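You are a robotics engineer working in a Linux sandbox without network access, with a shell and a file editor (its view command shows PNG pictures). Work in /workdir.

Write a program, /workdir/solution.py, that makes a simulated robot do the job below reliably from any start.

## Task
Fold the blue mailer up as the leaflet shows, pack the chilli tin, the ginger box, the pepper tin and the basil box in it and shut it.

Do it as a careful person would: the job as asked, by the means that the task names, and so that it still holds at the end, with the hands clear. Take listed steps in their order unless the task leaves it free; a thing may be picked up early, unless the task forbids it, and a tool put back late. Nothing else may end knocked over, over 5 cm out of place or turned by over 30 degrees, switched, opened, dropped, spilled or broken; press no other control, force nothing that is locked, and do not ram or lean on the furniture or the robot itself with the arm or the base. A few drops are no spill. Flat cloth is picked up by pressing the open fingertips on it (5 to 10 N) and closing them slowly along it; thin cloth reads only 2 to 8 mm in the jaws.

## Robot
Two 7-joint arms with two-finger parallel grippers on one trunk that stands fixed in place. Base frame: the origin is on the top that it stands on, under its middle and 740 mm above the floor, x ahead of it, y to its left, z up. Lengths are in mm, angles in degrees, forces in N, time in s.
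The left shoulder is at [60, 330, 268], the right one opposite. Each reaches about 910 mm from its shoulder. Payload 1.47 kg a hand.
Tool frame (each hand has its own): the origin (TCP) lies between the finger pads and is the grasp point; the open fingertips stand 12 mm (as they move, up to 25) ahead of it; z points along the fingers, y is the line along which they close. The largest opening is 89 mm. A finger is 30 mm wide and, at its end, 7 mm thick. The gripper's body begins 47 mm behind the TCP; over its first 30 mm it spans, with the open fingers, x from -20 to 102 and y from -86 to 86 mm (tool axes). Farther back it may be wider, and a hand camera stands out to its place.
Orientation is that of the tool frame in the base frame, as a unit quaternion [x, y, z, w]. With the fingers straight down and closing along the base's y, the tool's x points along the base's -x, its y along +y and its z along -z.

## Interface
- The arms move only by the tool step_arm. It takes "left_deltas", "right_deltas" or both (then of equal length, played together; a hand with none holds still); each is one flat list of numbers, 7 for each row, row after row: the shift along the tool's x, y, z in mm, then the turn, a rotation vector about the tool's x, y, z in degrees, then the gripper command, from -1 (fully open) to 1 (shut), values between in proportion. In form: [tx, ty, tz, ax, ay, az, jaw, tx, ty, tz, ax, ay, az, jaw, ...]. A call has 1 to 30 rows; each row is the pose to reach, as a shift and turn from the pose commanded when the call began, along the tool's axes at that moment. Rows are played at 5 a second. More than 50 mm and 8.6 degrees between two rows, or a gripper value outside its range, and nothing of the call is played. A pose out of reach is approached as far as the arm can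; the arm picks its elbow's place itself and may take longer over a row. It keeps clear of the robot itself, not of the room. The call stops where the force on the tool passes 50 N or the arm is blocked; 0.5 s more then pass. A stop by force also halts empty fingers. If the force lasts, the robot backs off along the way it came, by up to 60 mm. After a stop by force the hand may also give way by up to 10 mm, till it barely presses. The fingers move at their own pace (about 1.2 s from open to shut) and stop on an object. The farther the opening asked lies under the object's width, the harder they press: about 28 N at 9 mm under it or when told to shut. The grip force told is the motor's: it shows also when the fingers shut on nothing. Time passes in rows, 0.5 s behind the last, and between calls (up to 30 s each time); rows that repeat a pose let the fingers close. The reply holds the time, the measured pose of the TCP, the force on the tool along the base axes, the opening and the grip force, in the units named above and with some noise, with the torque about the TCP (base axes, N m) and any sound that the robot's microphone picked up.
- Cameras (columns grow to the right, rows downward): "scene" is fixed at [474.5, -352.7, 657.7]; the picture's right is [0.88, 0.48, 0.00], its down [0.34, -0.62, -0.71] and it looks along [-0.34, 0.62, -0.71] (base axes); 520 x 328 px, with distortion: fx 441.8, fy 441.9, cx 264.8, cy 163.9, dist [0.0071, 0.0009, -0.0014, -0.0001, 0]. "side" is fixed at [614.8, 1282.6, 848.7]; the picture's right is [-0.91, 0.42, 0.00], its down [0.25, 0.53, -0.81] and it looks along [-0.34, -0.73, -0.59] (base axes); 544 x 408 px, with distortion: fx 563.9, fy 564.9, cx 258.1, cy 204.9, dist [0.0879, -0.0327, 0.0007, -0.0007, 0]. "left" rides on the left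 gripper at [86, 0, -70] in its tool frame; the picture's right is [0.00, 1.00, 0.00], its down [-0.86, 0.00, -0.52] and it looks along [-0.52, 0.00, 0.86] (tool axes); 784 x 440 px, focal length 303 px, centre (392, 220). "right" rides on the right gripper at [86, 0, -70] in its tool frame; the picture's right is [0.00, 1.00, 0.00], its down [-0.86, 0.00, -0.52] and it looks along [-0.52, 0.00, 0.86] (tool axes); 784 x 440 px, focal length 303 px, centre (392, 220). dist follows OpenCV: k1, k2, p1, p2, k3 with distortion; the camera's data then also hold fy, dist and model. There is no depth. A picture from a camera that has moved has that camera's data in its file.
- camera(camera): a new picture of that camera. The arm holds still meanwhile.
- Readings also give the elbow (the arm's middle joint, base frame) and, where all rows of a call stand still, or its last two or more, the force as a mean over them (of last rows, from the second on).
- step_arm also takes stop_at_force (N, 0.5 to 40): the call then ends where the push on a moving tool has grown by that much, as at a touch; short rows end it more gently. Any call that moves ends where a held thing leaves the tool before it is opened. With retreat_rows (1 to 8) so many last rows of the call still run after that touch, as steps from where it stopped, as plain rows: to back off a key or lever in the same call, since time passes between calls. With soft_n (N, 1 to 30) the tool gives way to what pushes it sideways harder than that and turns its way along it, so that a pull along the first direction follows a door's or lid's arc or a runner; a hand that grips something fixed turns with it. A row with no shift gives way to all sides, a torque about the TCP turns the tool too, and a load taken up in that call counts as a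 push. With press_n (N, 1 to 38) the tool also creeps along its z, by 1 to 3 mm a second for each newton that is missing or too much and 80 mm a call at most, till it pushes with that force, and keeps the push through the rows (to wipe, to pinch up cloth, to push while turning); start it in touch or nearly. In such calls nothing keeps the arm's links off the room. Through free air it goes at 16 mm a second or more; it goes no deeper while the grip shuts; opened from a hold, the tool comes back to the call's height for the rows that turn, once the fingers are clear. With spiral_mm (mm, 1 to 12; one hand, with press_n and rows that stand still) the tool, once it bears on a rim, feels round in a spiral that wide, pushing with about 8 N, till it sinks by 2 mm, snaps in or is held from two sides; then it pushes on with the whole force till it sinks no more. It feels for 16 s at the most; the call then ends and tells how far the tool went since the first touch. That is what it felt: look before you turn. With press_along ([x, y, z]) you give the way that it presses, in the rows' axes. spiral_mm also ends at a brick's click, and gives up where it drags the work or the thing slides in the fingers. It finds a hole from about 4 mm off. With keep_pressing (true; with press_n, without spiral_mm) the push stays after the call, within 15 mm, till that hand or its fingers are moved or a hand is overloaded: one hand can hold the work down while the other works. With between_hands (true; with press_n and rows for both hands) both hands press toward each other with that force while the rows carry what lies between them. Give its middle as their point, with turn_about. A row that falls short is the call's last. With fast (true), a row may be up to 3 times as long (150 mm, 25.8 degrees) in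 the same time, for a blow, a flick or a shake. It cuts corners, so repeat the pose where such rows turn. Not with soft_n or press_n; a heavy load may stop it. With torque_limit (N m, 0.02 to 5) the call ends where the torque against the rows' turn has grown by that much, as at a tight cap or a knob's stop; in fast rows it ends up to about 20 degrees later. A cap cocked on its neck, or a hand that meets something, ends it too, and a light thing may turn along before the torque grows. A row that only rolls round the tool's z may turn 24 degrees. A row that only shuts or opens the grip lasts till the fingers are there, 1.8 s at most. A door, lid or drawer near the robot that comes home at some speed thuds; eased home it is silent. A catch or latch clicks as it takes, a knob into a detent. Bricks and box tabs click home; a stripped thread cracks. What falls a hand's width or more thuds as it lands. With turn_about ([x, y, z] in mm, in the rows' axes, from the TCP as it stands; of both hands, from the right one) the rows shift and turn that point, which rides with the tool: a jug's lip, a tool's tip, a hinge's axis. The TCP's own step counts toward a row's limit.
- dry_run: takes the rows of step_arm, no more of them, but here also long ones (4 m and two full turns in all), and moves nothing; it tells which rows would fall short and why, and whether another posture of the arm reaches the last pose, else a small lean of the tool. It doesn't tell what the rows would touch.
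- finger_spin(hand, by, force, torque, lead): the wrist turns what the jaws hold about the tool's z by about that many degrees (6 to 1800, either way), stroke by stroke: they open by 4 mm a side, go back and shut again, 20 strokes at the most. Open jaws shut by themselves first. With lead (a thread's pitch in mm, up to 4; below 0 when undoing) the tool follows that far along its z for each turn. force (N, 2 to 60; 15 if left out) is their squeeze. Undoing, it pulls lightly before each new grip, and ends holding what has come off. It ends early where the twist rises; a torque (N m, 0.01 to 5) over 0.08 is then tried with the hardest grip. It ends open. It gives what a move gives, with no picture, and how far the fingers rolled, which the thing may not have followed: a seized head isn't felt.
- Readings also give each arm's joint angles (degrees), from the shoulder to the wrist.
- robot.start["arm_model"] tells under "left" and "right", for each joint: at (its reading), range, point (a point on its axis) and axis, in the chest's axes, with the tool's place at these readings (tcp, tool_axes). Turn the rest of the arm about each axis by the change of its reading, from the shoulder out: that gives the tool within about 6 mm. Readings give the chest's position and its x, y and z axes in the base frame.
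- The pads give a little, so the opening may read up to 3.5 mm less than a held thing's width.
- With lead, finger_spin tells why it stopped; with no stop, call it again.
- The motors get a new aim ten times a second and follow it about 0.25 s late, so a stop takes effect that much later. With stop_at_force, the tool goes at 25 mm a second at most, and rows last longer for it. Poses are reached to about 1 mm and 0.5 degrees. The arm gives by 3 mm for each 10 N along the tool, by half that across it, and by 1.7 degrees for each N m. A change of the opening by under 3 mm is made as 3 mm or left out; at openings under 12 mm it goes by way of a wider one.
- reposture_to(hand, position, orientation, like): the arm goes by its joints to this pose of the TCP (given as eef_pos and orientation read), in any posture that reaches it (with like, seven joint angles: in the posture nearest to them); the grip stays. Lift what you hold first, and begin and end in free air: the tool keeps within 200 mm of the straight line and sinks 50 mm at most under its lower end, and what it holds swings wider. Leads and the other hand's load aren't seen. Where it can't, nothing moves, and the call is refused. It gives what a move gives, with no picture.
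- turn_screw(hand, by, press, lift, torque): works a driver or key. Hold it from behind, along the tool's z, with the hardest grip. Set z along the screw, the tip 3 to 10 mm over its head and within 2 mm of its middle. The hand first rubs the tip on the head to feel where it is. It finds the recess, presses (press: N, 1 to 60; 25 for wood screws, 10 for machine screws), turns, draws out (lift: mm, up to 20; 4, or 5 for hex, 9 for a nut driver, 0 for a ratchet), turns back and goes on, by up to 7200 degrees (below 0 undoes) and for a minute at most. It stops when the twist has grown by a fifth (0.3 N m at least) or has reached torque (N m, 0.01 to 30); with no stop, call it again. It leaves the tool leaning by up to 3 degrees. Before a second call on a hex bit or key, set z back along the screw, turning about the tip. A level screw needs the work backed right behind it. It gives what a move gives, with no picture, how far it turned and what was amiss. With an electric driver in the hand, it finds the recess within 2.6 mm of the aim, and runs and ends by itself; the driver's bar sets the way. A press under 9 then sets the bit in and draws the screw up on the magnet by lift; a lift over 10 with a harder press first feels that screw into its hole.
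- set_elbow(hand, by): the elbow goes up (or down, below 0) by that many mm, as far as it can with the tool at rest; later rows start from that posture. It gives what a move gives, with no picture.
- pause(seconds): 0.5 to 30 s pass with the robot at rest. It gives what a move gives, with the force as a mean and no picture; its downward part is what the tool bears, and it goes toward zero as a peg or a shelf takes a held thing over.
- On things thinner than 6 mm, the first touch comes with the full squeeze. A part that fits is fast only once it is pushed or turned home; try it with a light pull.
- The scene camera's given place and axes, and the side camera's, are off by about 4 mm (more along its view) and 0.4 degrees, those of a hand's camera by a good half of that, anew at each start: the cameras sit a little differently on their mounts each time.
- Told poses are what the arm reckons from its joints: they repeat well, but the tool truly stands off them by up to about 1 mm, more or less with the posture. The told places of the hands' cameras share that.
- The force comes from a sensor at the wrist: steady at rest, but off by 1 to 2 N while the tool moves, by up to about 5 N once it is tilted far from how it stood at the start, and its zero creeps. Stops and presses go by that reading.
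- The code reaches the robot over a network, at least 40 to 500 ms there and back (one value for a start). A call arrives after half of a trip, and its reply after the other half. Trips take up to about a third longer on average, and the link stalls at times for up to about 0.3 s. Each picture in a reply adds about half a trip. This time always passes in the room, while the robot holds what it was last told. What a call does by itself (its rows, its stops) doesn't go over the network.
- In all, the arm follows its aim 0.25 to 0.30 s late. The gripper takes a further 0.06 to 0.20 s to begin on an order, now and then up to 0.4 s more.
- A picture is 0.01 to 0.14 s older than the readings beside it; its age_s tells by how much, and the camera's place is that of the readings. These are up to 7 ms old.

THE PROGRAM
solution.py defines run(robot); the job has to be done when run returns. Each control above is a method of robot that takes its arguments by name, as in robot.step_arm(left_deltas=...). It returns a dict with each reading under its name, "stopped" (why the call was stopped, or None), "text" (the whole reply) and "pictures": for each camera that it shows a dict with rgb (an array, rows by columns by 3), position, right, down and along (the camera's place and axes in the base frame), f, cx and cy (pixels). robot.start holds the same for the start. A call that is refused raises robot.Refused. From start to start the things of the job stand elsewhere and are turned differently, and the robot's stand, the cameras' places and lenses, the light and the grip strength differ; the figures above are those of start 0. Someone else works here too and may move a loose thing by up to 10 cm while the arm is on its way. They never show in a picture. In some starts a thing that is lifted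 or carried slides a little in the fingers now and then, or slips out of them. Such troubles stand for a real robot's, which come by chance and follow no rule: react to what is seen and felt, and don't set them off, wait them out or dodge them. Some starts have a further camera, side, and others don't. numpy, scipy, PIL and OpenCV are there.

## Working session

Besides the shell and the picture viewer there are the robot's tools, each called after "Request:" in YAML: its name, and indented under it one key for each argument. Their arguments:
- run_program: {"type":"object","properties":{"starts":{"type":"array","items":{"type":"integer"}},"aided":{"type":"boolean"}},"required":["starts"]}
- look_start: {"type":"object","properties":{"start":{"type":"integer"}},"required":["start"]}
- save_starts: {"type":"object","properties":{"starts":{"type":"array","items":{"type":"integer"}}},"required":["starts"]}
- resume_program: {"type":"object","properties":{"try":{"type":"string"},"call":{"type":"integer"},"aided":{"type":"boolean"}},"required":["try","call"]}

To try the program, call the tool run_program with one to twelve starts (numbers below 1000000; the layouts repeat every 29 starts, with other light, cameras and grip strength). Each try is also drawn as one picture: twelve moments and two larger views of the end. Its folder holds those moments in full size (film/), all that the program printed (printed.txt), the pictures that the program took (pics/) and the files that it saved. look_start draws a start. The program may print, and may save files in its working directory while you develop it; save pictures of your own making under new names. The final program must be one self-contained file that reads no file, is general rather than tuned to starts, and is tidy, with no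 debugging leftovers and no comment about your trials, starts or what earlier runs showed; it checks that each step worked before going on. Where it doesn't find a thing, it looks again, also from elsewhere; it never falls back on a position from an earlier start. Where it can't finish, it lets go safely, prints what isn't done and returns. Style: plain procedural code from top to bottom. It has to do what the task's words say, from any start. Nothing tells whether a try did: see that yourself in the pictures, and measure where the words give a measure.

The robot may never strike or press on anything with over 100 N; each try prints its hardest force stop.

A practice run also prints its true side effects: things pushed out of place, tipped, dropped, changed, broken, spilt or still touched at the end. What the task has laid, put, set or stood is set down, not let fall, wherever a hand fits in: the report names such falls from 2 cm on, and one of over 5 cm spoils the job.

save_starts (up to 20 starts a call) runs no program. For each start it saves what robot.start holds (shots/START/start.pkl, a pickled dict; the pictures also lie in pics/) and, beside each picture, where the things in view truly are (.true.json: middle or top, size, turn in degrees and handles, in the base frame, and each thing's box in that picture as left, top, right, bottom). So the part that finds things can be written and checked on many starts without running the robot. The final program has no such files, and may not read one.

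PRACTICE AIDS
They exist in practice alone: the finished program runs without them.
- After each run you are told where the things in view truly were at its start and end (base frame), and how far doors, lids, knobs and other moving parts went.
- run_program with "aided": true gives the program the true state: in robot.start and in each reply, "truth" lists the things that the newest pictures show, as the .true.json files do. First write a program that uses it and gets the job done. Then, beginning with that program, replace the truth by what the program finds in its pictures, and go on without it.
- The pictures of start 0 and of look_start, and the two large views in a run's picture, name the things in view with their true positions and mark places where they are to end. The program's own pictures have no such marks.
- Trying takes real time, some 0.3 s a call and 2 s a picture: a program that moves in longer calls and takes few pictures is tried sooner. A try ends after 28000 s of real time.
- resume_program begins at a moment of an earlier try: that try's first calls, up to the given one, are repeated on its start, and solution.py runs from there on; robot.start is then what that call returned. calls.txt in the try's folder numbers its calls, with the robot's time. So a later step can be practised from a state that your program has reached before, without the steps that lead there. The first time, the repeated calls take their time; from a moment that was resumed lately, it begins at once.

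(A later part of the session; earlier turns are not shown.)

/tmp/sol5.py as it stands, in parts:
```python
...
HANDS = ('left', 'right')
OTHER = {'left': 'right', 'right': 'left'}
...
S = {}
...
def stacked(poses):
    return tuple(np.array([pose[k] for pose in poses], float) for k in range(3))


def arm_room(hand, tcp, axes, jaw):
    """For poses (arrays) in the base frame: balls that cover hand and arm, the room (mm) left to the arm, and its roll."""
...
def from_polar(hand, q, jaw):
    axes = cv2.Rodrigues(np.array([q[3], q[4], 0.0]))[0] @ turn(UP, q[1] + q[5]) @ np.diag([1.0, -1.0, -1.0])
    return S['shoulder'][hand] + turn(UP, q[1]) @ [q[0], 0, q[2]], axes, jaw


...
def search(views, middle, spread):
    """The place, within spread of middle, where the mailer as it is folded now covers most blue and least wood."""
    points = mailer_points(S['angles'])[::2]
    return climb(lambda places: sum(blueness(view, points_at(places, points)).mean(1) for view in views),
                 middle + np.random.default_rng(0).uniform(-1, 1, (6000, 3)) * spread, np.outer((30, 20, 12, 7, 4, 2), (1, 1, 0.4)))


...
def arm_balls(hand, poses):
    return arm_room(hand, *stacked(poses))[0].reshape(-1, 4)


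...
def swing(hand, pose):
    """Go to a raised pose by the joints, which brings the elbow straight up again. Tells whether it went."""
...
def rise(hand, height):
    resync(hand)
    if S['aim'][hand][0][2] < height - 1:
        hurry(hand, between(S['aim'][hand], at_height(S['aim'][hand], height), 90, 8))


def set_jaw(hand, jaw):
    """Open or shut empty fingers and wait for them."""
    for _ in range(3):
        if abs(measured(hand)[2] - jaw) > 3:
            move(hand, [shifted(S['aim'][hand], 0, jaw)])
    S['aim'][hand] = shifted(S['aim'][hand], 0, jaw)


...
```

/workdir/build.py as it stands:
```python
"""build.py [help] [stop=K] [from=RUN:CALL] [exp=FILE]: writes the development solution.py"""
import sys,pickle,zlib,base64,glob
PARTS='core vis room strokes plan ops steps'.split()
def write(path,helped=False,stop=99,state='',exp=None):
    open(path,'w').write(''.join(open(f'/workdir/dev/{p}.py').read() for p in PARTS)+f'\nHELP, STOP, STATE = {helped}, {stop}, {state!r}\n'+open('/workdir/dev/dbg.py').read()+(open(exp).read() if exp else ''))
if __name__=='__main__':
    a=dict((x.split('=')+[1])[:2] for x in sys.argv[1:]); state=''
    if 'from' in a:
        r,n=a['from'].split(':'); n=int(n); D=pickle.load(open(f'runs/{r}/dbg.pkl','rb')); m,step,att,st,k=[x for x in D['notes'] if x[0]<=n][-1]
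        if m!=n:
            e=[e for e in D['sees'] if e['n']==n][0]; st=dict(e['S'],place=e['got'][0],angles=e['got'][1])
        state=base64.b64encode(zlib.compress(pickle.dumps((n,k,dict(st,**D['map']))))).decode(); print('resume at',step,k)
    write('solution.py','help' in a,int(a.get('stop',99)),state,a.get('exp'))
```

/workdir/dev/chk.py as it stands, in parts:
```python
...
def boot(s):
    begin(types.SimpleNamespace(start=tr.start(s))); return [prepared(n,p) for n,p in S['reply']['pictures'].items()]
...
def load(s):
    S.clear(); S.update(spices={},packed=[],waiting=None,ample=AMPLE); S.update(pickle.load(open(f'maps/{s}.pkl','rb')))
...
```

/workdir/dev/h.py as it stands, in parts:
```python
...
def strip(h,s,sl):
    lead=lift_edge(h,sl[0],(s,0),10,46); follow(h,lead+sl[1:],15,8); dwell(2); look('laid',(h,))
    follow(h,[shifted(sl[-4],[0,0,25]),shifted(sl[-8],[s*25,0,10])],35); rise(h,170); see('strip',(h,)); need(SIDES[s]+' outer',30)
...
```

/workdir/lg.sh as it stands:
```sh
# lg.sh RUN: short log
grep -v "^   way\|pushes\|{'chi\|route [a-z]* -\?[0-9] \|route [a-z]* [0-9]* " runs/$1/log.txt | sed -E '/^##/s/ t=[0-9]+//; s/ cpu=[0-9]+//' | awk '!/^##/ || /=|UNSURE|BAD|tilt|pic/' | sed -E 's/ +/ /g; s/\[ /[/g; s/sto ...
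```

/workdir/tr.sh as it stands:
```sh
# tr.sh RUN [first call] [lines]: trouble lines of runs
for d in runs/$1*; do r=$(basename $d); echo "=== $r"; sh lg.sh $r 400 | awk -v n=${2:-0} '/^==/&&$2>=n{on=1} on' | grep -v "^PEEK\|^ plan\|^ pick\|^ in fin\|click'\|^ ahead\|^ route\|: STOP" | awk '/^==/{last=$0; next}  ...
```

```bash
cd /workdir && for s in 1 3 4 5 6 10 24; do sh tr.sh 067_start$s/ 0 16; done 2>&1 | cut -c1-150
```

```text
=== calls.txt
grep: runs/calls.txt/log.txt: No such file or directory
=== dbg.pkl
grep: runs/dbg.pkl/log.txt: No such file or directory
=== film
grep: runs/film/log.txt: No such file or directory
=== film.png
grep: runs/film.png/log.txt: No such file or directory
=== log.txt
grep: runs/log.txt/log.txt: No such file or directory
=== moves.txt
grep: runs/moves.txt/log.txt: No such file or directory
=== pics
grep: runs/pics/log.txt: No such file or directory
=== printed.txt
grep: runs/printed.txt/log.txt: No such file or directory
=== solution.py
grep: runs/solution.py/log.txt: No such file or directory
=== calls.txt
grep: runs/calls.txt/log.txt: No such file or directory
=== dbg.pkl
grep: runs/dbg.pkl/log.txt: No such file or directory
=== film
grep: runs/film/log.txt: No such file or directory
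=== film.png
grep: runs/film.png/log.txt: No such file or directory
=== log.txt
grep: runs/log.txt/log.txt: No such file or directory
=== moves.txt
grep: runs/moves.txt/log.txt: No such file or directory
=== pics
grep: runs/pics/log.txt: No such file or directory
=== printed.txt
grep: runs/printed.txt/log.txt: No such file or directory
=== solution.py
grep: runs/solution.py/log.txt: No such file or directory
=== calls.txt
grep: runs/calls.txt/log.txt: No such file or directory
=== dbg.pkl
grep: runs/dbg.pkl/log.txt: No such file or directory
=== film
grep: runs/film/log.txt: No such file or directory
=== film.png
grep: runs/film.png/log.txt: No such file or directory
=== log.txt
grep: runs/log.txt/log.txt: No such file or directory
=== moves.txt
grep: runs/moves.txt/log.txt: No such file or directory
=== pics
grep: runs/pics/log.txt: No such file or directory
=== printed.txt
grep: runs/printed.txt/log.txt: No such file or directory
=== solution.py
grep: runs/solution.py/log.txt: No such file or directory
=== calls.txt
grep: runs/calls.txt/log.txt: No such file or directory
=== dbg.pkl
grep: runs/dbg.pkl/log.txt: No such file or directory
=== film
grep: runs/film/log.txt: No such file or directory
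=== film.png
grep: runs/film.png/log.txt: No such file or directory
=== log.txt
grep: runs/log.txt/log.txt: No such file or directory
=== moves.txt
grep: runs/moves.txt/log.txt: No such file or directory
=== pics
grep: runs/pics/log.txt: No such file or directory
=== printed.txt
grep: runs/printed.txt/log.txt: No such file or directory
=== solution.py
grep: runs/solution.py/log.txt: No such file or directory
=== calls.txt
grep: runs/calls.txt/log.txt: No such file or directory
=== dbg.pkl
grep: runs/dbg.pkl/log.txt: No such file or directory
=== film
grep: runs/film/log.txt: No such file or directory
=== film.png
grep: runs/film.png/log.txt: No such file or directory
=== log.txt
grep: runs/log.txt/log.txt: No such file or directory
=== moves.txt
grep: runs/moves.txt/log.txt: No such file or directory
=== pics
grep: runs/pics/log.txt: No such file or directory
=== printed.txt
grep: runs/printed.txt/log.txt: No such file or directory
=== solution.py
grep: runs/solution.py/log.txt: No such file or directory
=== calls.txt
grep: runs/calls.txt/log.txt: No such file or directory
=== dbg.pkl
grep: runs/dbg.pkl/log.txt: No such file or directory
=== film
grep: runs/film/log.txt: No such file or directory
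=== film.png
grep: runs/film.png/log.txt: No such file or directory
=== log.txt
grep: runs/log.txt/log.txt: No such file or directory
=== moves.txt
grep: runs/moves.txt/log.txt: No such file or directory
=== pics
grep: runs/pics/log.txt: No such file or directory
=== printed.txt
grep: runs/printed.txt/log.txt: No such file or directory
=== solution.py
grep: runs/solution.py/log.txt: No such file or directory
=== calls.txt
grep: runs/calls.txt/log.txt: No such file or directory
=== dbg.pkl
grep: runs/dbg.pkl/log.txt: No such file or directory
=== film
grep: runs/film/log.txt: No such file or directory
=== film.png
grep: runs/film.png/log.txt: No such file or directory
=== log.txt
grep: runs/log.txt/log.txt: No such file or directory
=== moves.txt
grep: runs/moves.txt/log.txt: No such file or directory
=== pics
grep: runs/pics/log.txt: No such file or directory
=== printed.txt
grep: runs/printed.txt/log.txt: No such file or directory
=== solution.py
grep: runs/solution.py/log.txt: No such file or directory
```

```bash
cd /workdir && sed -i 's#^for d in runs/\$1\*; do#D=runs/$1; [ -d $D ] || D="runs/$1*"; for d in $D; do#' tr.sh && for s in 1 3 4 5 6 10 24; do sh tr.sh 067_start$s 0 18; done 2>&1 | cut -c1-150
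```

```text
=== 067_start1
== 481 t=692 pack pepper tin
 bring out 14 -113 [87.9 497.4 110.6 26.8] [27.9 637.4 100. ] 20.0
== 519 t=748 pack basil box
 bring out 18 -126 [12.6 472.1 107.8 27.1] [32.6 652.1 100. ] 20.0
== 628 t=903 tip_flap 
 refused left it found no way there; nothing moved [300. 20. -47.9 0. -0. 25.3] [25.7, -11.3, 0.5, 119.9, 0.0, 71.2, 23.7]
== 678 t=966 shut_lid 
end 703 1014.8 106
=== 067_start3
== 266 t=480 roll_first_wall 1
 #299 t=531 l roll_in>seat_tabs>lean_on tip [99.3 10.4 11. ] F [0.5 4.6 17.4]  op 9.6 g14 STOP 4 (left) LIMIT at 60 N 
== 305 t=542 roll_first_wall 1 1
 #324 t=581 l roll_in>seat_tabs>lean_on tip [99.5 9.2 11.9] F [-0. 0.6 0.1]  op 9.6 g12 STOP 3 (left) LIMIT at 50 N 
== 524 t=891 pack basil box
 refused left it found no way there; nothing moved [311.3 96.3 26.9 0.1 0.1 -124.1] [55.9, -20.6, 0.4, 128.1, -7.7, 67.4, -121.8]
== 642 t=1069 shut_lid 
end 661 1105.0 141
=== 067_start4
== 34 t=47 raise_front 
 #51 t=98 l lift_edge tip [28.8 -134.4 2.8] F [0.2 -0. 0.2]  STOP 5 (right) LIMIT at 50 N 
== 627 t=1051 shut_lid 
end 648 1092.5 103
=== 067_start5
== 33 t=34 raise_front 
raise front: the left arm fell short
== 497 t=698 pack ginger box
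 bring out 20 -94 [147.4 522.3 88.7 26.8] [287.4 662.3 80. ] 20.0
== 531 t=748 pack pepper tin
 bring out 20 -141 [67.6 524. 88.4 26.1] [287.6 664. 60. ] 20.0
== 569 t=804 pack basil box
 bring out 20 -97 [-15. 526.1 86.4 25.5] [245. 666.1 0. ] 20.0
pack: the basil box does not lie in the mailer
== 762 t=1070 shut_lid 
end 783 1106.5 167
=== 067_start6
== 33 t=40 raise_front 
 #63 t=112 l lift_edge tip [28.5 -137.6 1.5] F [0.5 0.1 -0.1]  STOP 3 (right) LIMIT at 50 N 
== 458 t=736 pack chilli tin
 bring out 20 -136 [52.5 532.5 80.9 26.1] [252.5 652.5 60. ] 20.0
== 499 t=808 pack ginger box
 bring out 20 -111 [132.5 522.1 82.7 26.5] [272.5 662.1 60. ] 20.0
 refused left it found no way there; nothing moved [360. -103.9 77.1 -0.1 0.1 71. ] [-5.4, -27.9, -0.7, 122.9, -5.6, 92.3, -80.8]
pack: the left arm fell short
 refused left it found no way there; nothing moved [360. -103.9 77.1 -0.1 0.1 71. ] [-29.7, -24.8, 67.5, 104.1, 32.9, 89.0, 45.9]
set down: the left arm fell short
 #529 t=868 l set_down>set_jaw tip [62.4 276.5 334.5] F [0.5 0.4 0.7]  op 88.9 ['heard: thud']
== 532 t=872 pack 1 ginger box
 bring out 10 5 [26. -131.2 21.9 22.6] [66. -151.2 340. ] 20.0
== 652 t=1079 fold_wing 1
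## 667 see50 [-2.9 -3.3 1.2] s3.6 208/247 UNSURE rt=55/87
 refused left it found no way there; nothing moved [499.3 -92.7 -142.9 0. -0. -136.2] [45.1, 14.5, 28.9, 119.0, -9.4, 48.4, -129.3]
fold wing: the left arm fell short
== 794 t=1291 shut_lid 
=== 067_start10
== 547 t=754 pack basil box
 bring out 13 -140 [62.6 523.8 101.9 26.4] [302.6 423.8 40. ] 20.0
== 626 t=853 fold_wing -1
fold wing: the right arm fell short
== 782 t=1051 shut_lid 
end 802 1084.9 174
=== 067_start24
== 509 t=755 pack basil box
 bring out 3 3 [113.8 201.1 89.9 27. ] [173.8 61.1 240. ] 20.0
== 672 t=988 shut_lid 
end 695 1027.1 91
```

```bash
cd /workdir && for s in 11 15 20 27 28; do sh tr.sh 067_start$s 0 30; done 2>&1 | cut -c1-150
```

```text
=== 067_start11
== 33 t=44 raise_front 
 refused right it found no way there; nothing moved [473. 92.1 26.8 0. -0. 18.6] [10.7, -1.9, 12.9, 108.2, 0.7, 73.7, -29.9]
raise front: the right arm fell short
== 153 t=268 raise_front 1
 refused right it found no way there; nothing moved [472.7 92.2 26.8 0. -0. 18.5] [10.8, -1.8, 12.9, 107.9, 0.7, 73.8, -27.8]
raise front: the right arm fell short
== 163 t=292 raise_front 2
 refused right it found no way there; nothing moved [472.7 92.1 26.8 0. -0. 18.6] [10.9, -1.9, 12.8, 108.1, 0.6, 73.6, -27.7]
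raise front: the right arm fell short
== 173 t=315 raise_front 3
 refused right it found no way there; nothing moved [472.7 92.2 26.8 0. -0. 18.6] [11.0, -1.9, 12.7, 108.1, 0.4, 73.7, -27.9]
raise front: the right arm fell short
FAILED raise front
end 180 333.2 105
=== 067_start15
== 206 t=327 raise_back 
 refused left it found no way there; nothing moved [482.1 -91.6 -143. 0. -0. -65.3] [51.6, -13.4, 1.9, 149.6, 0.5, 43.7, -103.7]
raise back: the left arm fell short
== 570 t=932 pack chilli tin
 hemmed right
 hemmed right
 refused right it found no way there; nothing moved [496.8 91.2 27. 0. 0.2 -94.4] [30.8, -2.3, -6.4, 108.4, -0.5, 73.4, 71.6]
pack: the right arm fell short
== 617 t=1029 pack 1 chilli tin
 refused right it found no way there; nothing moved [496.8 91.2 27. 0. 0.2 -94.4] [32.2, -19.4, 3.3, 125.5, 1.2, 73.6, 118.0]
pack: the right arm fell short
== 629 t=1062 pack 2 chilli tin
 refused right it found no way there; nothing moved [496.8 91.2 27. 0. 0.2 -94.4] [28.1, -2.1, -4.0, 108.2, -0.1, 73.6, 100.2]
pack: the right arm fell short
== 668 t=1131 pack 3 chilli tin
 refused right it found no way there; nothing moved [496.8 91.2 27. 0. 0.2 -94.4] [35.4, -19.4, 0.5, 125.4, 0.2, 73.7, 103.9]
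pack: the right arm fell short
FAILED pack
end 675 1158.7 205
=== 067_start20
== 33 t=42 raise_front 
 refused right it found no way there; nothing moved [530.3 81.6 -142.8 0. -0. -69.5] [27.9, -38.7, 0.0, 133.0, 0.0, 85.6, 135.0]
raise front: the right arm fell short
== 43 t=92 raise_front 1
 refused right it found no way there; nothing moved [530.2 81.6 -187.8 0. -0. -69.6] [30.1, 0.5, -6.0, 117.8, -0.1, 61.7, 81.7]
raise front: the right arm fell short
== 53 t=116 raise_front 2
 refused right it found no way there; nothing moved [530.3 81.6 -187.8 0. -0. -69.6] [22.6, 0.7, 1.4, 117.5, 0.1, 61.8, 81.7]
raise front: the right arm fell short
== 63 t=144 raise_front 3
 refused right it found no way there; nothing moved [530.4 81.6 -187.8 0. -0. -69.6] [22.1, 0.6, 1.8, 117.6, 0.3, 61.7, 81.4]
raise front: the right arm fell short
FAILED raise front
end 69 162.9 89
=== 067_start27
== 399 t=738 pack ginger box
pack: the ginger box is out of reach
== 402 t=743 pack 1 ginger box
pack: the ginger box is out of reach
== 408 t=755 pack 2 ginger box
pack: the ginger box is out of reach
== 414 t=767 pack 3 ginger box
pack: the ginger box is out of reach
FAILED pack
end 418 766.8 90
=== 067_start28
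== 33 t=50 raise_front 
raise front: the left arm fell short
== 60 t=135 raise_front 1
 hemmed left
raise front: the right arm has no clear way
== 223 t=445 raise_front 2
 #247 t=490 l lift_edge tip [28.6 -135.2 1.9] F [0.3 0.3 -0.1]  STOP 4 (right) LIMIT at 50 N 
== 254 t=502 raise_front 3
 refused right it found no way there; nothing moved [524.4 80.1 -97.8 0. -0. 96.2] [35.2, -16.4, 0.8, 135.1, 0.1, 61.4, 45.2]
raise front: the right arm fell short
FAILED raise front
end 260 516.6 101
```

```bash
cd /workdir && cat mv.sh; sh mv.sh 067_start6 515 531 | cut -c1-200; sed -n '515,531p' runs/067_start6/calls.txt | cut -c1-150
```

```text
# mv.sh RUN from to
awk -v a=$2 -v b=$3 '{n=substr($1,2)+0; if(n>=a&&n<=b) print}' runs/$1/moves.txt | sed -E 's/ \[[ 0-9-]*\]$//; s/reach>travel>go/GO/; s/ +/ /g; s/\[ /[/g; s/stopped in row/STOP/; s/\(the readings.*//' | cut -c1-190
 #515 t=837 l pick tip [663.5 -161.1 15.7] F [1. 0.2 1.2] oF [0. 0.1 -0.4] op 88.9 
 #516 t=839 l pick tip [664.2 -160.8 11.1] F [0.6 0.3 3.2] oF [0.1 0.1 -0.4] op 73.4 g28 
 #517 t=840 l pick tip [663.1 -160.2 40.2] F [0.7 0.1 1.1] oF [0.2 -0. -0.3] op 73.4 g28 
 #518 t=844 l GO tip [663.9 -159.8 326.1] F [0.7 0.1 0.5] oF [0. 0.1 -0.4] op 73.4 g28 
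 #519 t=846 l GO>swing tip [385.2 -177. 327.1] F [0.8 0.3 1. ] oF [0. 0.1 -0.4] op 73.4 g28 
 #521 t=853 l GO tip [-35.1 -16.9 326.9] F [0.7 0.7 0.4] oF [0.1 0.1 -0.4] op 73.4 g28 
 #522 t=855 l GO tip [-35.3 -17.5 95.7] F [0.7 0.4 0.6] oF [-0.1 0.2 -0.3] op 73.4 g28 
 #523 t=857 r set_jaw tip [-176.1 -106.4 197.7] F [0.1 0.2 -0.3] oF [0.8 0.5 0.7] op 60.1 
 #524 t=860 l set_down>travel>go tip [-34.8 -17.1 326.6] F [0.5 0.5 0.5] oF [0. 0.1 -0.3] op 73.4 g28 
 #526 t=863 l set_down>travel>go tip [62.9 279. 328.2] F [-11.3 -7.9 -0.3] oF [0.1 0.2 -0.3] op 73.4 g28 
 #527 t=864 l set_down>travel>go tip [63.3 279.1 328.2] F [-13. -7.4 -0.2] oF [0.1 0.1 -0.3] op 73.4 g28 
 #528 t=865 l set_down tip [63.3 279.2 328.3] F [-13. -7.4 -0.1] oF [0.1 0.2 -0.3] op 73.4 g28 
 #529 t=868 l set_down>set_jaw tip [62.4 276.5 334.5] F [0.5 0.4 0.7] oF [0.2 0.3 -0.4] op 88.9 ['heard: thud']
 #530 t=870 l watch>go>swing tip [108.7 -128.8 216.8] F [0.2 0.2 0.4] oF [0.2 0.2 -0.2] op 88.9 
 #531 t=871 l watch>go tip [108. -128.9 207.2] F [0.2 0.2 0.6] oF [0.2 0.3 -0.4] op 88.9 
515 836.6 s step_arm
516 838.6 s step_arm
517 840.0 s step_arm
518 843.6 s step_arm
519 845.7 s reposture_to
520 852.9 s step_arm
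521 855.4 s step_arm
522 856.8 s step_arm
523 860.1 s step_arm
524 863.1 s step_arm
525 864.1 s step_arm
526 865.0 s step_arm
527 867.7 s step_arm
528 869.8 s reposture_to
529 870.8 s step_arm
530 871.8 s step_arm
531 872.0 s camera
```

```bash
cd /workdir && cat > fs.py <<'E'
# fs.py RUN from to : base-frame moves with joints
import sys,re
for l in open(f'runs/{sys.argv[1]}/moves.txt'):
    n=int(l.split()[0][1:])
    if int(sys.argv[2])<=n<=int(sys.argv[3]): print(re.sub(r' +',' ',re.sub(r'oF \[[^]]*\]','',l.replace('reach>travel>go','GO'))).replace('[ ','[').strip()[:170])
E
python fs.py 067_start20 34 50; python fs.py 067_start11 146 152; python fs.py 067_start28 254 260; head -c 1200 runs/067_start20/printed.txt; cat dev/chk.py | head -60
```

```text
#34 t=75 l prepare>push>touch_table>reach>travel>make_way>watch>go>swing tip [279. 230.4 309.6] F [0. 0. 0.] op 0.0 g23 [25 -23 2 121 1 81 133]
#35 t=78 l prepare>push>touch_table>reach>travel>make_way>watch>go>swing tip [384.8 542. 194.9] F [0.1 -0.1 -0.1] op 0.0 g23 [-23 -14 0 133 0 61 97]
#36 t=80 l prepare>push>touch_table>reach>travel>make_way>watch>go>swing tip [296.8 524.6 194.9] F [0.3 0.1 0. ] op 0.0 g22 [-23 -33 0 148 0 65 96]
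#37 t=81 l prepare>push>touch_table>reach>travel>make_way>watch>go tip [296.8 524.5 194.8] F [0.3 0. 0. ] op 0.0 g23 [-23 -33 0 148 0 65 96]
#39 t=84 r prepare>push>touch_table>GO tip [68. 290.7 111.6] F [0.2 0.1 0.1] op 0.0 g18 [60 15 19 114 -6 51 77]
#40 t=86 r rise tip [67.9 290.8 144.3] F [0.1 -0. -0.1] op 0.0 g19 [108 14 -31 111 8 56 66]
#41 t=88 l watch>go tip [303.2 461.6 195.4] F [0. 0. 0.] op 0.0 g23 [-18 -33 6 148 3 65 101]
#42 t=90 r watch>go>swing tip [324.6 -87.1 194.8] F [0.3 -0.3 -0.1] op 0.0 g18 [30 0 -6 117 0 61 81]
#43 t=92 r watch>go tip [324.2 -86.5 194.7] F [-0.2 0. 0. ] op 0.0 g18 [30 0 -6 117 0 61 81]
#49 t=111 r prepare>push>touch_table>GO tip [67.1 303.1 60.3] F [-0.2 -0.4 0. ] op 0.0 g18 [55 23 26 113 -14 45 79]
#50 t=112 r rise tip [67.2 303.2 63.4] F [0. 0. 0.] op 0.0 g18 [55 23 26 113 -13 46 79]
#146 t=259 l prepare>push>touch_table>reach>travel>make_way>watch>go>swing tip [385.2 329.3 195.2] F [-0.1 0.1 0.3] op 0.0 g22 [11 -33 0 148 0 65 20]
#147 t=260 l prepare>push>touch_table>reach>travel>make_way>watch>go tip [385.1 328.7 195.1] F [-0.2 -0.2 0.1] op 0.0 g21 [11 -33 0 148 0 65 20]
#148 t=261 r prepare>push>touch_table>GO tip [368.3 -99.6 268.8] F [-0.1 0.4 -0.1] op 0.0 g23 [10 -1 12 108 0 73 -29]
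#150 t=264 r prepare>push>touch_table>GO tip [89.3 303.9 271.9] F [0. 0. 0.2] op 0.0 g23 [41 -2 44 107 2 73 -21]
#151 t=265 l watch>go tip [385.1 328.8 195. ] F [-0.1 0. 0.5] op 0.0 g21 [11 -33 0 148 0 65 20]
#152 t=267 r watch>go>swing tip [368.1 -99.8 194.8] F [-0. 0.2 0.2] op 0.0 g23 [10 0 12 117 0 62 -27]
#254 t=502 r watch>go tip [-319.6 -195.1 195.2] F [0.4 0.1 0.3] op 0.0 g22 [35 -16 0 135 0 61 45]
#260 t=517 r press_down>GO tip [-68.5 -1.4 150. ] F [-0.4 0.3 0.2] op 0.0 g22 [56 11 19 113 -4 56 -77]
import sys; sys.path.insert(0,'.'); sys.path.insert(0,'dev')
import tr,types,time,os
import build; build.write(f'/tmp/sol{os.getpid()%50}.py'); exec(compile(open(f'/tmp/sol{os.getpid()%50}.py').read(),f'/tmp/sol{os.getpid()%50}.py','exec'))
def boxd(P,lo,hi):
    d=np.maximum(np.array(lo)-P,P-np.array(hi)); return np.linalg.norm(np.maximum(d,0),axis=1)+np.minimum(d.max(1),0)
def segd(P,a,b,r,hx):
    a,b=np.array(a,float),np.array(b,float); Q=P[:,1:]; t=np.clip((Q-a)@(b-a)/((b-a)@(b-a)),0,1); d=np.c_[np.linalg.norm(Q-a-t[:,None]*(b-a),axis=1)-r,abs(P[:,0])-hx]
    return np.linalg.norm(np.maximum(d,0),axis=1)+np.minimum(d.max(1),0)
def handd(pose,P):
    P=(P-pose[0])@pose[1]; w=pose[2]/2; t=tip_length(pose[2]); Q=P.copy(); Q[:,1]=abs(Q[:,1])
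    ey,ez=np.interp(2*w,[0,50,89],[45,67,81]),np.interp(2*w,[0,50,89],[-41,-51,-67])
    return {'tip':boxd(Q,[-15,w,t-9],[15,w+6.5,t]),'finger':boxd(Q,[-15.5,w,t-46],[15.5,w+13,t-9]),
      'link':np.minimum(np.minimum(segd(Q,(w+9,t-47),(w+20,t-59),6,14),segd(Q,(w+20,t-59),(ey,ez),6,8)),segd(Q,(w+9,t-47),(14,-50),6,14)),
      'body':boxd(Q,[-22,-47,-150],[27,47,-52])-5,'bbox':boxd(Q,[-57,-17,-121],[-30,17,-80]),'cam':boxd(Q,[76,-21,-98],[111,21,-63]),
      'wrist':np.where(P[:,2]<-130,np.hypot(P[:,0],P[:,1])-48,999)}
def panel_pts(angles,names=None):
    F=panel_frames(angles); out={}
    for n,(_,_,_,o) in PANELS.items():
        o=np.array(o,float); pts=[a+(b-a)*k for a,b in zip(o,np.roll(o,-1,0)) for k in np.linspace(0,1,int(np.linalg.norm(b-a)/3)+2)]
        c=o.astype(np.float32)
        pts+=[(u,v) for u in np.arange(o[:,0].min(),o[:,0].max(),6) for v in np.arange(o[:,1].min(),o[:,1].max(),6) if cv2.pointPolygonTest(c,(float(u),float(v)),False)>0]
        out[n]=np.c_[np.array(pts),np.full(len(pts),1.5)]@F[n][0].T+F[n][1]
    return out
def check(pose,angles,lim=5,tag=''):
    o=[]
    for n,P in panel_pts(angles).items():
        for k,d in handd(pose,P).items():
            if d.min()-1.5<lim: o.append(f'{n}/{k}:{d.min()-1.5:.0f}')
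    print(tag,pose[0]+pose[1][:,2]*tip_length(pose[2]),' '.join(o))
def lims(h,ps):
    tcp,ax,jaw=stacked(ps); b=arm_room(h,tcp,ax,jaw)[0]; e,wr,j,reach=posture(h,tcp,ax)
    d={'reach':reach.min()-15,'j6':2*(j[:,5].min()+15),'j4':3*(178-j[:,3].max()),'j7':175-abs(j[:,6]).max(),'j2':3*(j[:,1].min()+38),'j5':135-abs(j[:,4]).max(),'stand':gap(b[:,:-3],S['stand'][h]).min(),'map':(mapped('clear',b)-b[...,3]).min(),'table':(mapped('table', tcp) + 10 * np.maximum(tcp[..., 2] - 29, 0)).min()}
    return b,' '.join(f'{k}={v:.0f}' for k,v in d.items() if v<18)
def why(place,task,workers=HANDS):
    room,w,hold,ch=best_way(np.array(place,float),task,workers); out=f'{room:.0f} {w[0]}'
    if hold: H,t=lims(OTHER[w],[placed(place,hold)]); out+=f' hold {hold[0][:2]} {heading(hold[1][:,0]):.0f} {t}'
    for job,k in zip(task[0],ch):
        st=job[k]; B,t=lims(w,[placed(place,p) for p in st]); out+=f' | st {st[0][0][0]:.0f} {heading(st[0][1][:,0]):.0f} {t}'
        if hold: a,b=B[:,:,None],H[:,None]; D=np.linalg.norm(a[...,:3]-b[...,:3],axis=-1)-a[...,3]-b[...,3]; out+=f' gap {D.min():.0f} {[int(i) for i in np.unravel_index(D.argmin(),D.shape)]}'
    return out
def draw(view,place,angles,reach=3,scale=1):
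    im=np.uint8(np.clip(view['rgb'][...,::-1]*1.25,0,255)).copy(); im=cv2.resize(im,None,fx=scale,fy=scale)
    ks,_,px,n=edges_in(view,world_frames(place,angles)); o=edge_offsets(view,px,n,reach)
    for p,d in zip(px,o): cv2.circle(im,tuple(np.int32(((p+.5)*scale-.5)*16)),16,(0,255,0) if abs(d)<1.2 else (0,255,255) if abs(d)<99 else (0,0,255),-1,16,4)
    return im
def montage(ims,c,size=None,f='/tmp/m.png'):
    size=size or ims[0].shape[1::-1]; ims=[cv2.resize(i,size,interpolation=cv2.INTER_AREA) for i in ims]
    while len(ims)%c: ims.append(ims[0]*0)
    cv2.imwrite(f,np.vstack([np.hstack(ims[i:i+c]) for i in range(0,len(ims),c)]))
def boot(s):
    begin(types.SimpleNamespace(start=tr.start(s))); return [prepared(n,p) for n,p in S['reply']['pictures'].items()]
import pickle,glob,os
def surveyed(s):
    V0=boot(s); V=[]
    RR=pickle.load(open(f'runs/034_start{s}/shots.pkl','rb')); setpose('right',RR[4]['pictures']['right'])
    for r in RR:
        for n,p in r['pictures'].items(): setpose(n,p)
        V+=[prepared(n,p) for n,p in r['pictures'].items()]
    for h in HANDS: S['aim'][h]=measured(h)
    return V0,V
```

```bash
cd /workdir && ls runs/067_start20/film | head -20; python - <<'E'
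import cv2,glob
fs=sorted(glob.glob('runs/067_start20/film/*')); ims=[cv2.imread(f) for f in fs]; print([i.shape for i in ims][-4:])
E
```

```text
00_0s.png
01_5s.png
02_17s.png
03_31s.png
04_43s.png
05_80s.png
06_86s.png
07_93s.png
08_115s.png
09_134s.png
10_144s.png
11_163s.png
[(400, 640, 3), (400, 640, 3), (400, 640, 3), (400, 640, 3)]
```

View /workdir/runs/067_start20/film.png

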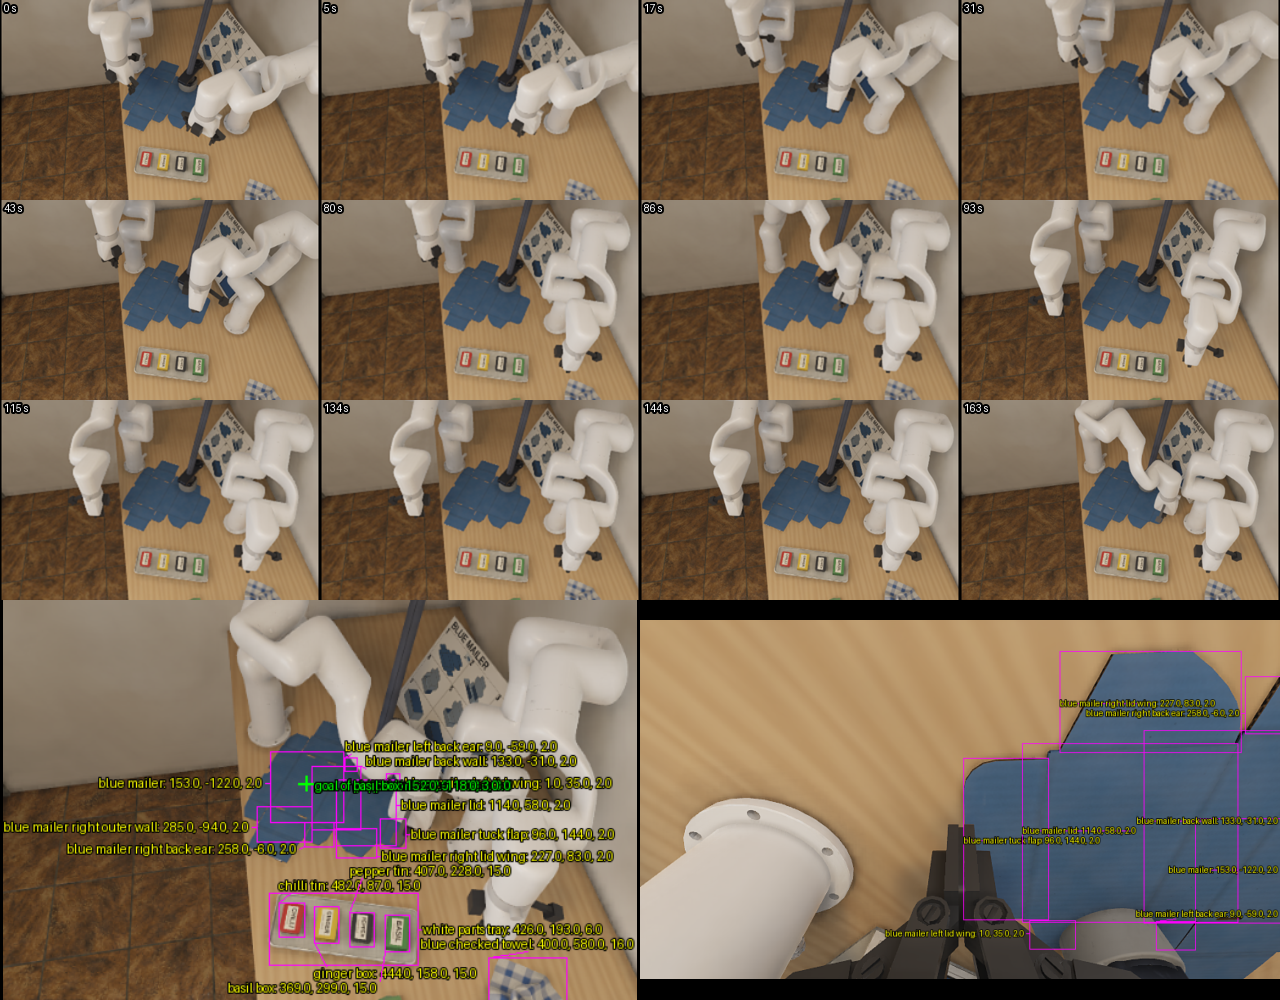

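```bash
cd /workdir && cat > dev/x4.py <<'E'

def main():
    out=[]
    for h in HANDS:
        set_jaw(h,0.0); rise(h,335)
    for h,w in (('left',1),('right',-1)): swing(h,from_polar(h,[330,w*10,67,0,0,0],0.0))
    for h,w in (('right',1),('left',-1)):
        for r in (230,300,380,460,540,620):
            for z in (30,125,230,345):
                for roll in (0,):
                    tcp,axes,_=S['aim'][h]
                    P=[from_polar(h,[r,w*b,z-268,0,0,roll],0.0) for b in np.r_[20,np.arange(56,113,2)]]
                    rows=[np.r_[axes.T@(p-tcp),np.degrees(Rotation.from_matrix(axes.T@R).as_rotvec()),1] for p,R,_ in P]
                    try: t=S['robot'].r.dry_run(**{h+'_deltas':np.ravel(rows).tolist()})
                    except S['robot'].Refused as e: t={'text':str(e)}
                    out.append((h,r,z,roll,{k:v for k,v in t.items() if k!='pictures'}))
    pickle.dump(out,open('dry.pkl','wb'))
E
python build.py exp=dev/x4.py
```

```text
(no output)
```

Request:
run_program:
  starts: [20]
  aided: true

```text
start 20: the program ran to its end; ended at 29 s after 53 calls; force stops 0; side effects: none; picture: runs/068_start20/film.png
truly, at the start (base frame, mm): blue mailer middle [153.0, -122.0, 2.0], turned 12.0 degrees; chilli tin middle [482.0, 87.0, 15.0], turned 28.0 degrees; blue mailer inside top [152.0, -118.0, 3.0], turned 12.0 degrees; ginger box middle [444.0, 158.0, 15.0], turned 28.0 degrees; pepper tin middle [407.0, 228.0, 15.0], turned 28.0 degrees; basil box middle [369.0, 299.0, 15.0], turned 28.0 degrees; white parts tray middle [426.0, 193.0, 6.0], turned 28.0 degrees; blue mailer right inner wall middle [352.0, -80.0, 2.0], turned to 0.0 degrees (shut 90.0, open 0.0); blue mailer right wall top middle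 [319.0, -87.0, 2.0], turned to 0.0 degrees (shut 90.0, open 0.0); blue mailer right outer wall middle [285.0, -94.0, 2.0], turned to 0.0 degrees (shut 90.0, open 0.0); blue mailer right front ear middle [296.0, -186.0, 2.0], turned to -0.0 degrees (shut 90.0, open 0.0); blue mailer right back ear middle [258.0, -6.0, 2.0], turned to 0.0 degrees (shut 90.0, open 0.0); green napkin middle [593.0, 377.0, 18.0], its own corners [[603.0, 344.0, 1.0], [696.0, 423.0, 10.0], [522.0, 441.0, 51.0], [489.0, 373.0, 1.0]], 30% lying open; blue mailer right lid wing middle [227.0, 83.0, 2.0], turned to 0.0 degrees (shut 90.0, open 0.0); blue mailer front wall middle [172.0, -213.0, 2.0], turned to 0.0 degrees (shut 90.0, open 0.0); blue mailer back wall middle [133.0, -31.0, 2.0], turned to -0.0 degrees (shut 90.0, open 0.0)
truly, at the end (base frame, mm): blue mailer middle [153.0, -122.0, 2.0], turned 12.0 degrees; chilli tin middle [482.0, 87.0, 15.0], turned 28.0 degrees; blue mailer inside top [152.0, -118.0, 3.0], turned 12.0 degrees; ginger box middle [444.0, 158.0, 15.0], turned 28.0 degrees; pepper tin middle [407.0, 228.0, 15.0], turned 28.0 degrees; basil box middle [369.0, 299.0, 15.0], turned 28.0 degrees; blue checked towel middle [400.0, 580.0, 16.0], its own corners [[488.0, 477.0, 1.0], [508.0, 561.0, 5.0], [294.0, 670.0, 3.0], [277.0, 510.0, 1.0]], 30% lying open; green napkin middle [593.0, 377.0, 18.0], its own corners [[603.0, 344.0, 1.0], [696.0, 423.0, 10.0], [522.0, 441.0, 51.0], [489.0, 373.0, 1.0]], 30% lying open; white parts tray middle [426.0, 193.0, 6.0], turned 28.0 degrees; blue mailer right front ear middle [296.0, -186.0, 2.0], turned to -0.0 degrees (shut 90.0, open 0.0); blue mailer front wall middle [172.0, -213.0, 2.0], turned to 0.0 degrees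 (shut 90.0, open 0.0)
truly, parts that move: blue mailer right inner wall turns from 90 (shut) to 0 (open) degrees: 0 at the start, 0 to 0 on the way, 0 at the end; blue mailer right wall top turns from 90 (shut) to 0 (open) degrees: 0 at the start, 0 to 0 on the way, 0 at the end; blue mailer right outer wall turns from 90 (shut) to 0 (open) degrees: 0 at the start, 0 to 0 on the way, 0 at the end; blue mailer right front ear turns from 90 (shut) to 0 (open) degrees: -0 at the start, -0 to -0 on the way, -0 at the end; blue mailer right back ear turns from 90 (shut) to 0 (open) degrees: 0 at the start, 0 to 0 on the way, 0 at the end; blue mailer right lid wing turns from 90 (shut) to 0 (open) degrees: 0 at the start, 0 to 0 on the way, 0 at the end; blue mailer front wall turns from 90 (shut) to 0 (open) degrees: 0 at the start, 0 to 0 on the way, 0 at the end; blue mailer back wall turns from 90 (shut) to 0 (open) degrees: -0 at the start, -0 to -0 on the way, -0 at the end
```

```bash
cd /workdir && python - <<'E'
import pickle
o=pickle.load(open('runs/068_start20/dry.pkl','rb'))
print(o[16][:4],o[16][4].keys()); print(o[16][4]['text'][:1500])
E
```

```text
('right', 540, 30, 0) dict_keys(['stopped', 'text', 'right hand would fall short', 'truth'])
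right hand would fall short: row 15, 16, 17, 18, 19, 20, 21, 22, 23, 24, 25, 26, 27, 28, 29, 30 (row 15: the arm would meet the other arm; short by 19.0 mm and 2.0 degrees; another posture of the arm reaches the last pose)
```

```bash
cd /workdir && python - <<'E'
import pickle,re
o=pickle.load(open('runs/068_start20/dry.pkl','rb'))
print(repr(o[0][4]['right hand would fall short'])[:200], o[0][4]['text'][:100])
for h,r,z,_,t in o:
    m=re.search(r'\(row (\d+): (.*?); short by ([\d.]+) mm',t['text'])
    print(h[0],r,z, (56+2*(int(m[1])-2), m[2].replace('the arm would meet ',''), m[3]) if m else t['text'][-30:], end=' | ' if z<345 else '\n')
E
```

```text
"row 22, 23, 24, 25, 26, 27, 28, 29, 30 (row 22: the arm would meet the robot's body; short by 7.0 mm and 2.0 degrees; another posture of the arm reaches the last pose)" right hand would fall short: row 22, 23, 24, 25, 26, 27, 28, 29, 30 (row 22: the arm would meet the 
r 230 30 (96, "the robot's body", '7.0') | r 230 125 (102, "the robot's body", '10.0') | r 230 230 (106, "the robot's body", '5.0') | r 230 345 every row is in reach
r 300 30 (88, "the robot's body", '10.0') | r 300 125 (94, "the robot's body", '7.0') | r 300 230 (100, "the robot's body", '5.0') | r 300 345 (112, "the robot's body", '12.0')
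r 380 30 (92, "the robot's body", '12.0') | r 380 125 (98, "the robot's body", '6.0') | r 380 230 (100, "the robot's body", '5.0') | r 380 345 (104, "the robot's body", '10.0')
r 460 30 (108, "the robot's body", '16.0') | r 460 125 (86, 'the other arm', '5.0') | r 460 230 (84, 'the other arm', '6.0') | r 460 345 (90, 'the other arm', '6.0')
r 540 30 (82, 'the other arm', '19.0') | r 540 125 (80, 'the other arm', '11.0') | r 540 230 (80, 'the other arm', '14.0') | r 540 345 (84, 'the other arm', '8.0')
r 620 30 (80, "the robot's body", '18.0') | r 620 125 (80, 'the other arm', '16.0') | r 620 230 (80, 'the other arm', '18.0') | r 620 345 (78, 'the other arm', '9.0')
l 230 30 (96, "the robot's body", '7.0') | l 230 125 (100, "the robot's body", '3.0') | l 230 230 (106, "the robot's body", '6.0') | l 230 345 every row is in reach
l 300 30 (88, "the robot's body", '10.0') | l 300 125 (94, "the robot's body", '7.0') | l 300 230 (100, "the robot's body", '7.0') | l 300 345 (112, "the robot's body", '12.0')
l 380 30 (92, "the robot's body", '12.0') | l 380 125 (98, "the robot's body", '5.0') | l 380 230 (100, "the robot's body", '5.0') | l 380 345 (104, "the robot's body", '10.0')
l 460 30 (108, "the robot's body", '15.0') | l 460 125 (86, 'the other arm', '7.0') | l 460 230 (84, 'the other arm', '7.0') | l 460 345 (90, 'the other arm', '7.0')
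l 540 30 (82, 'the other arm', '20.0') | l 540 125 (80, 'the other arm', '12.0') | l 540 230 (80, 'the other arm', '14.0') | l 540 345 (84, 'the other arm', '8.0')
l 620 30 (80, "the robot's body", '18.0') | l 620 125 (80, 'the other arm', '16.0') | l 620 230 (80, 'the other arm', '19.0') | l 620 345 (78, 'the other arm', '9.0')
```

```bash
cd /workdir && export OMP_NUM_THREADS=1 && cat > /tmp/a.py <<'E'
exec(open('dev/chk.py').read())
import re
boot(20)
o=pickle.load(open('runs/068_start20/dry.pkl','rb'))
for h,r,z,_,t in o[:24]:
    m=re.search(r'\(row (\d+): (.*?); short by ([\d.]+) mm',t['text'])
    if not m: print(); continue
    b=56+2*(int(m[1])-2)-1
    P=[from_polar(h,[r,b,z-268,0,0,0],0.0)]
    B,room,_=arm_room(h,*stacked(P)); B=B[0]
    other=arm_balls('left',[from_polar('left',[330,10,67,0,0,0],0.0)])
    def g(A):
        D=np.linalg.norm(B[:,None,:3]-A[None,:,:3],axis=-1)-B[:,None,3]-A[None,:,3]; i,j=np.unravel_index(D.argmin(),D.shape); return f'{D.min():.0f}({i},{j})'
    print(r,z,b,m[2][-4:],g(S['stand'][h]),g(other),end=' | ' if z<345 else '\n')
print(S['stand']['right'][10:]); print(S['reply']['arm_model']['left']['range'])
E
python /tmp/a.py
```

```text
230 30 95 body -49(9,1) 319(13,20) | 230 125 101 body -22(9,4) 286(13,19) | 230 230 105 body -12(9,6) 256(13,19) | 
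300 30 87 body -43(5,1) 257(13,20) | 300 125 93 body -21(1,1) 225(13,19) | 300 230 99 body -7(3,5) 184(9,20) | 300 345 111 body -22(10,8) 167(9,19)
380 30 91 body -26(5,1) 179(13,20) | 380 125 97 body -17(5,4) 154(13,20) | 380 230 99 body -13(3,5) 108(13,19) | 380 345 103 body -18(5,7) 86(9,19)
460 30 107 body -72(15,6) 138(13,20) | 460 125 85  arm -11(9,13) 92(13,20) | 460 230 83  arm -3(20,19) 85(9,20) | 460 345 89  arm -3(20,19) 17(9,20)
540 30 81  arm -3(13,14) 94(13,20) | 540 125 79  arm -3(9,13) 73(13,20) | 540 230 79  arm -2(20,19) 50(13,16) | 540 345 83  arm -2(20,19) 22(12,17)
620 30 79 body -26(13,14) 89(13,20) | 620 125 79  arm -30(5,13) 51(13,20) | 620 230 79  arm -29(5,14) -9(13,16) | 620 345 77  arm 1(20,19) -31(12,16)
[[  60.  330.   20.   68.]
 [  60.  330.   80.   68.]
 [  60.  330.  140.   68.]
 [  60.  330.  210.  105.]
 [  60.  330.  280.  105.]
 [  60. -330.   20.   68.]
 [  60. -330.   80.   68.]
 [  60. -330.  140.   68.]
 [  60. -330.  210.   68.]
 [  60. -330.  280.   68.]]
[[-175.0, 175.0], [-116.0, 118.0], [-175.0, 175.0], [-3.0, 181.0], [-175.0, 175.0], [-95.0, 178.0], [-175.0, 175.0]]
```

```bash
cd /workdir && export OMP_NUM_THREADS=1 && cat > /tmp/a.py <<'E'
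exec(open('dev/chk.py').read())
import re
boot(20)
o=pickle.load(open('runs/068_start20/dry.pkl','rb'))
def show(h,q):
    B,room,_=arm_room(h,*stacked([from_polar(h,q,0.0)])); B=B[0][:-5]; sh=S['shoulder'][OTHER[h]]
    print(h[0],np.array(q)[[0,1,2,5]],'room %.0f'%room[0],' '.join('%d:%.0f(%d)'%(z,*(lambda d:(d.min(),d.argmin()))(np.linalg.norm(B[:,:3]-[sh[0],sh[1],z],axis=1)-B[:,3])) for z in (200,268,340,410,480)))
for h,r,z,_,t in o[:24]:
    m=re.search(r'\(row (\d+): (.*?); short by ([\d.]+) mm',t['text'])
    if m and 'other' in m[2]: show(h,[r,56+2*(int(m[1])-2)-np.degrees(float(m[3])/r),z-268,0,0,0])
print()
for h,q in (('right',[530.3,81.6,-187.8,0,0,-69.6]),('right',[472.7,92.2,26.8,0,0,18.6]),('right',[496.8,91.2,27,0,.2,-94]),('right',[524.4,80.1,-97.8,0,0,96]),('left',[499.3,-92.7,-142.9,0,0,-136]),('left',[482.1,-91.6,-143,0,0,-65])): show(h,q)
E
python /tmp/a.py
```

```text
r [ 460.    85.4 -143.     0. ] room -13 200:92(9) 268:108(9) 340:154(9) 410:157(13) 480:178(13)
r [460.   83.3 -38.    0. ] room 1 200:143(9) 268:109(9) 340:106(9) 410:137(9) 480:160(13)
r [460.   89.3  77.    0. ] room 50 200:224(9) 268:164(9) 340:111(9) 410:82(9) 480:95(9)
r [ 540.   80. -238.    0.] room 4 200:109(11) 268:110(13) 340:118(13) 410:152(13) 480:202(13)
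r [ 540.    78.8 -143.     0. ] room -1 200:104(9) 268:118(9) 340:119(12) 410:120(13) 480:145(13)
r [540.   78.5 -38.    0. ] room 5 200:141(3) 268:113(9) 340:110(9) 410:120(11) 480:119(13)
r [540.   83.2  77.    0. ] room 25 200:176(1) 268:135(1) 340:93(9) 410:58(9) 480:73(9)
r [ 620.    78.5 -143.     0. ] room -25 200:79(5) 268:84(7) 340:86(12) 410:87(13) 480:117(13)
r [620.   78.3 -38.    0. ] room -22 200:106(3) 268:84(3) 340:82(7) 410:87(11) 480:86(13)
r [620.   77.2  77.    0. ] room 1 200:180(1) 268:140(1) 340:105(3) 410:94(5) 480:96(7)

r [ 530.3   81.6 -187.8  -69.6] room -1 200:103(7) 268:108(11) 340:106(13) 410:123(13) 480:163(13)
r [472.7  92.2  26.8  18.6] room 17 200:183(9) 268:130(9) 340:93(9) 410:93(9) 480:129(9)
r [496.8  91.2  27.  -94. ] room 17 200:162(1) 268:127(3) 340:110(3) 410:110(7) 480:116(11)
r [524.4  80.1 -97.8  96. ] room 10 200:121(9) 268:113(9) 340:119(11) 410:120(13) 480:128(13)
l [ 499.3  -92.7 -142.9 -136. ] room 3 200:109(8) 268:114(8) 340:115(12) 410:116(13) 480:141(13)
l [ 482.1  -91.6 -143.   -65. ] room 20 200:124(5) 268:128(7) 340:131(12) 410:131(13) 480:155(13)
```

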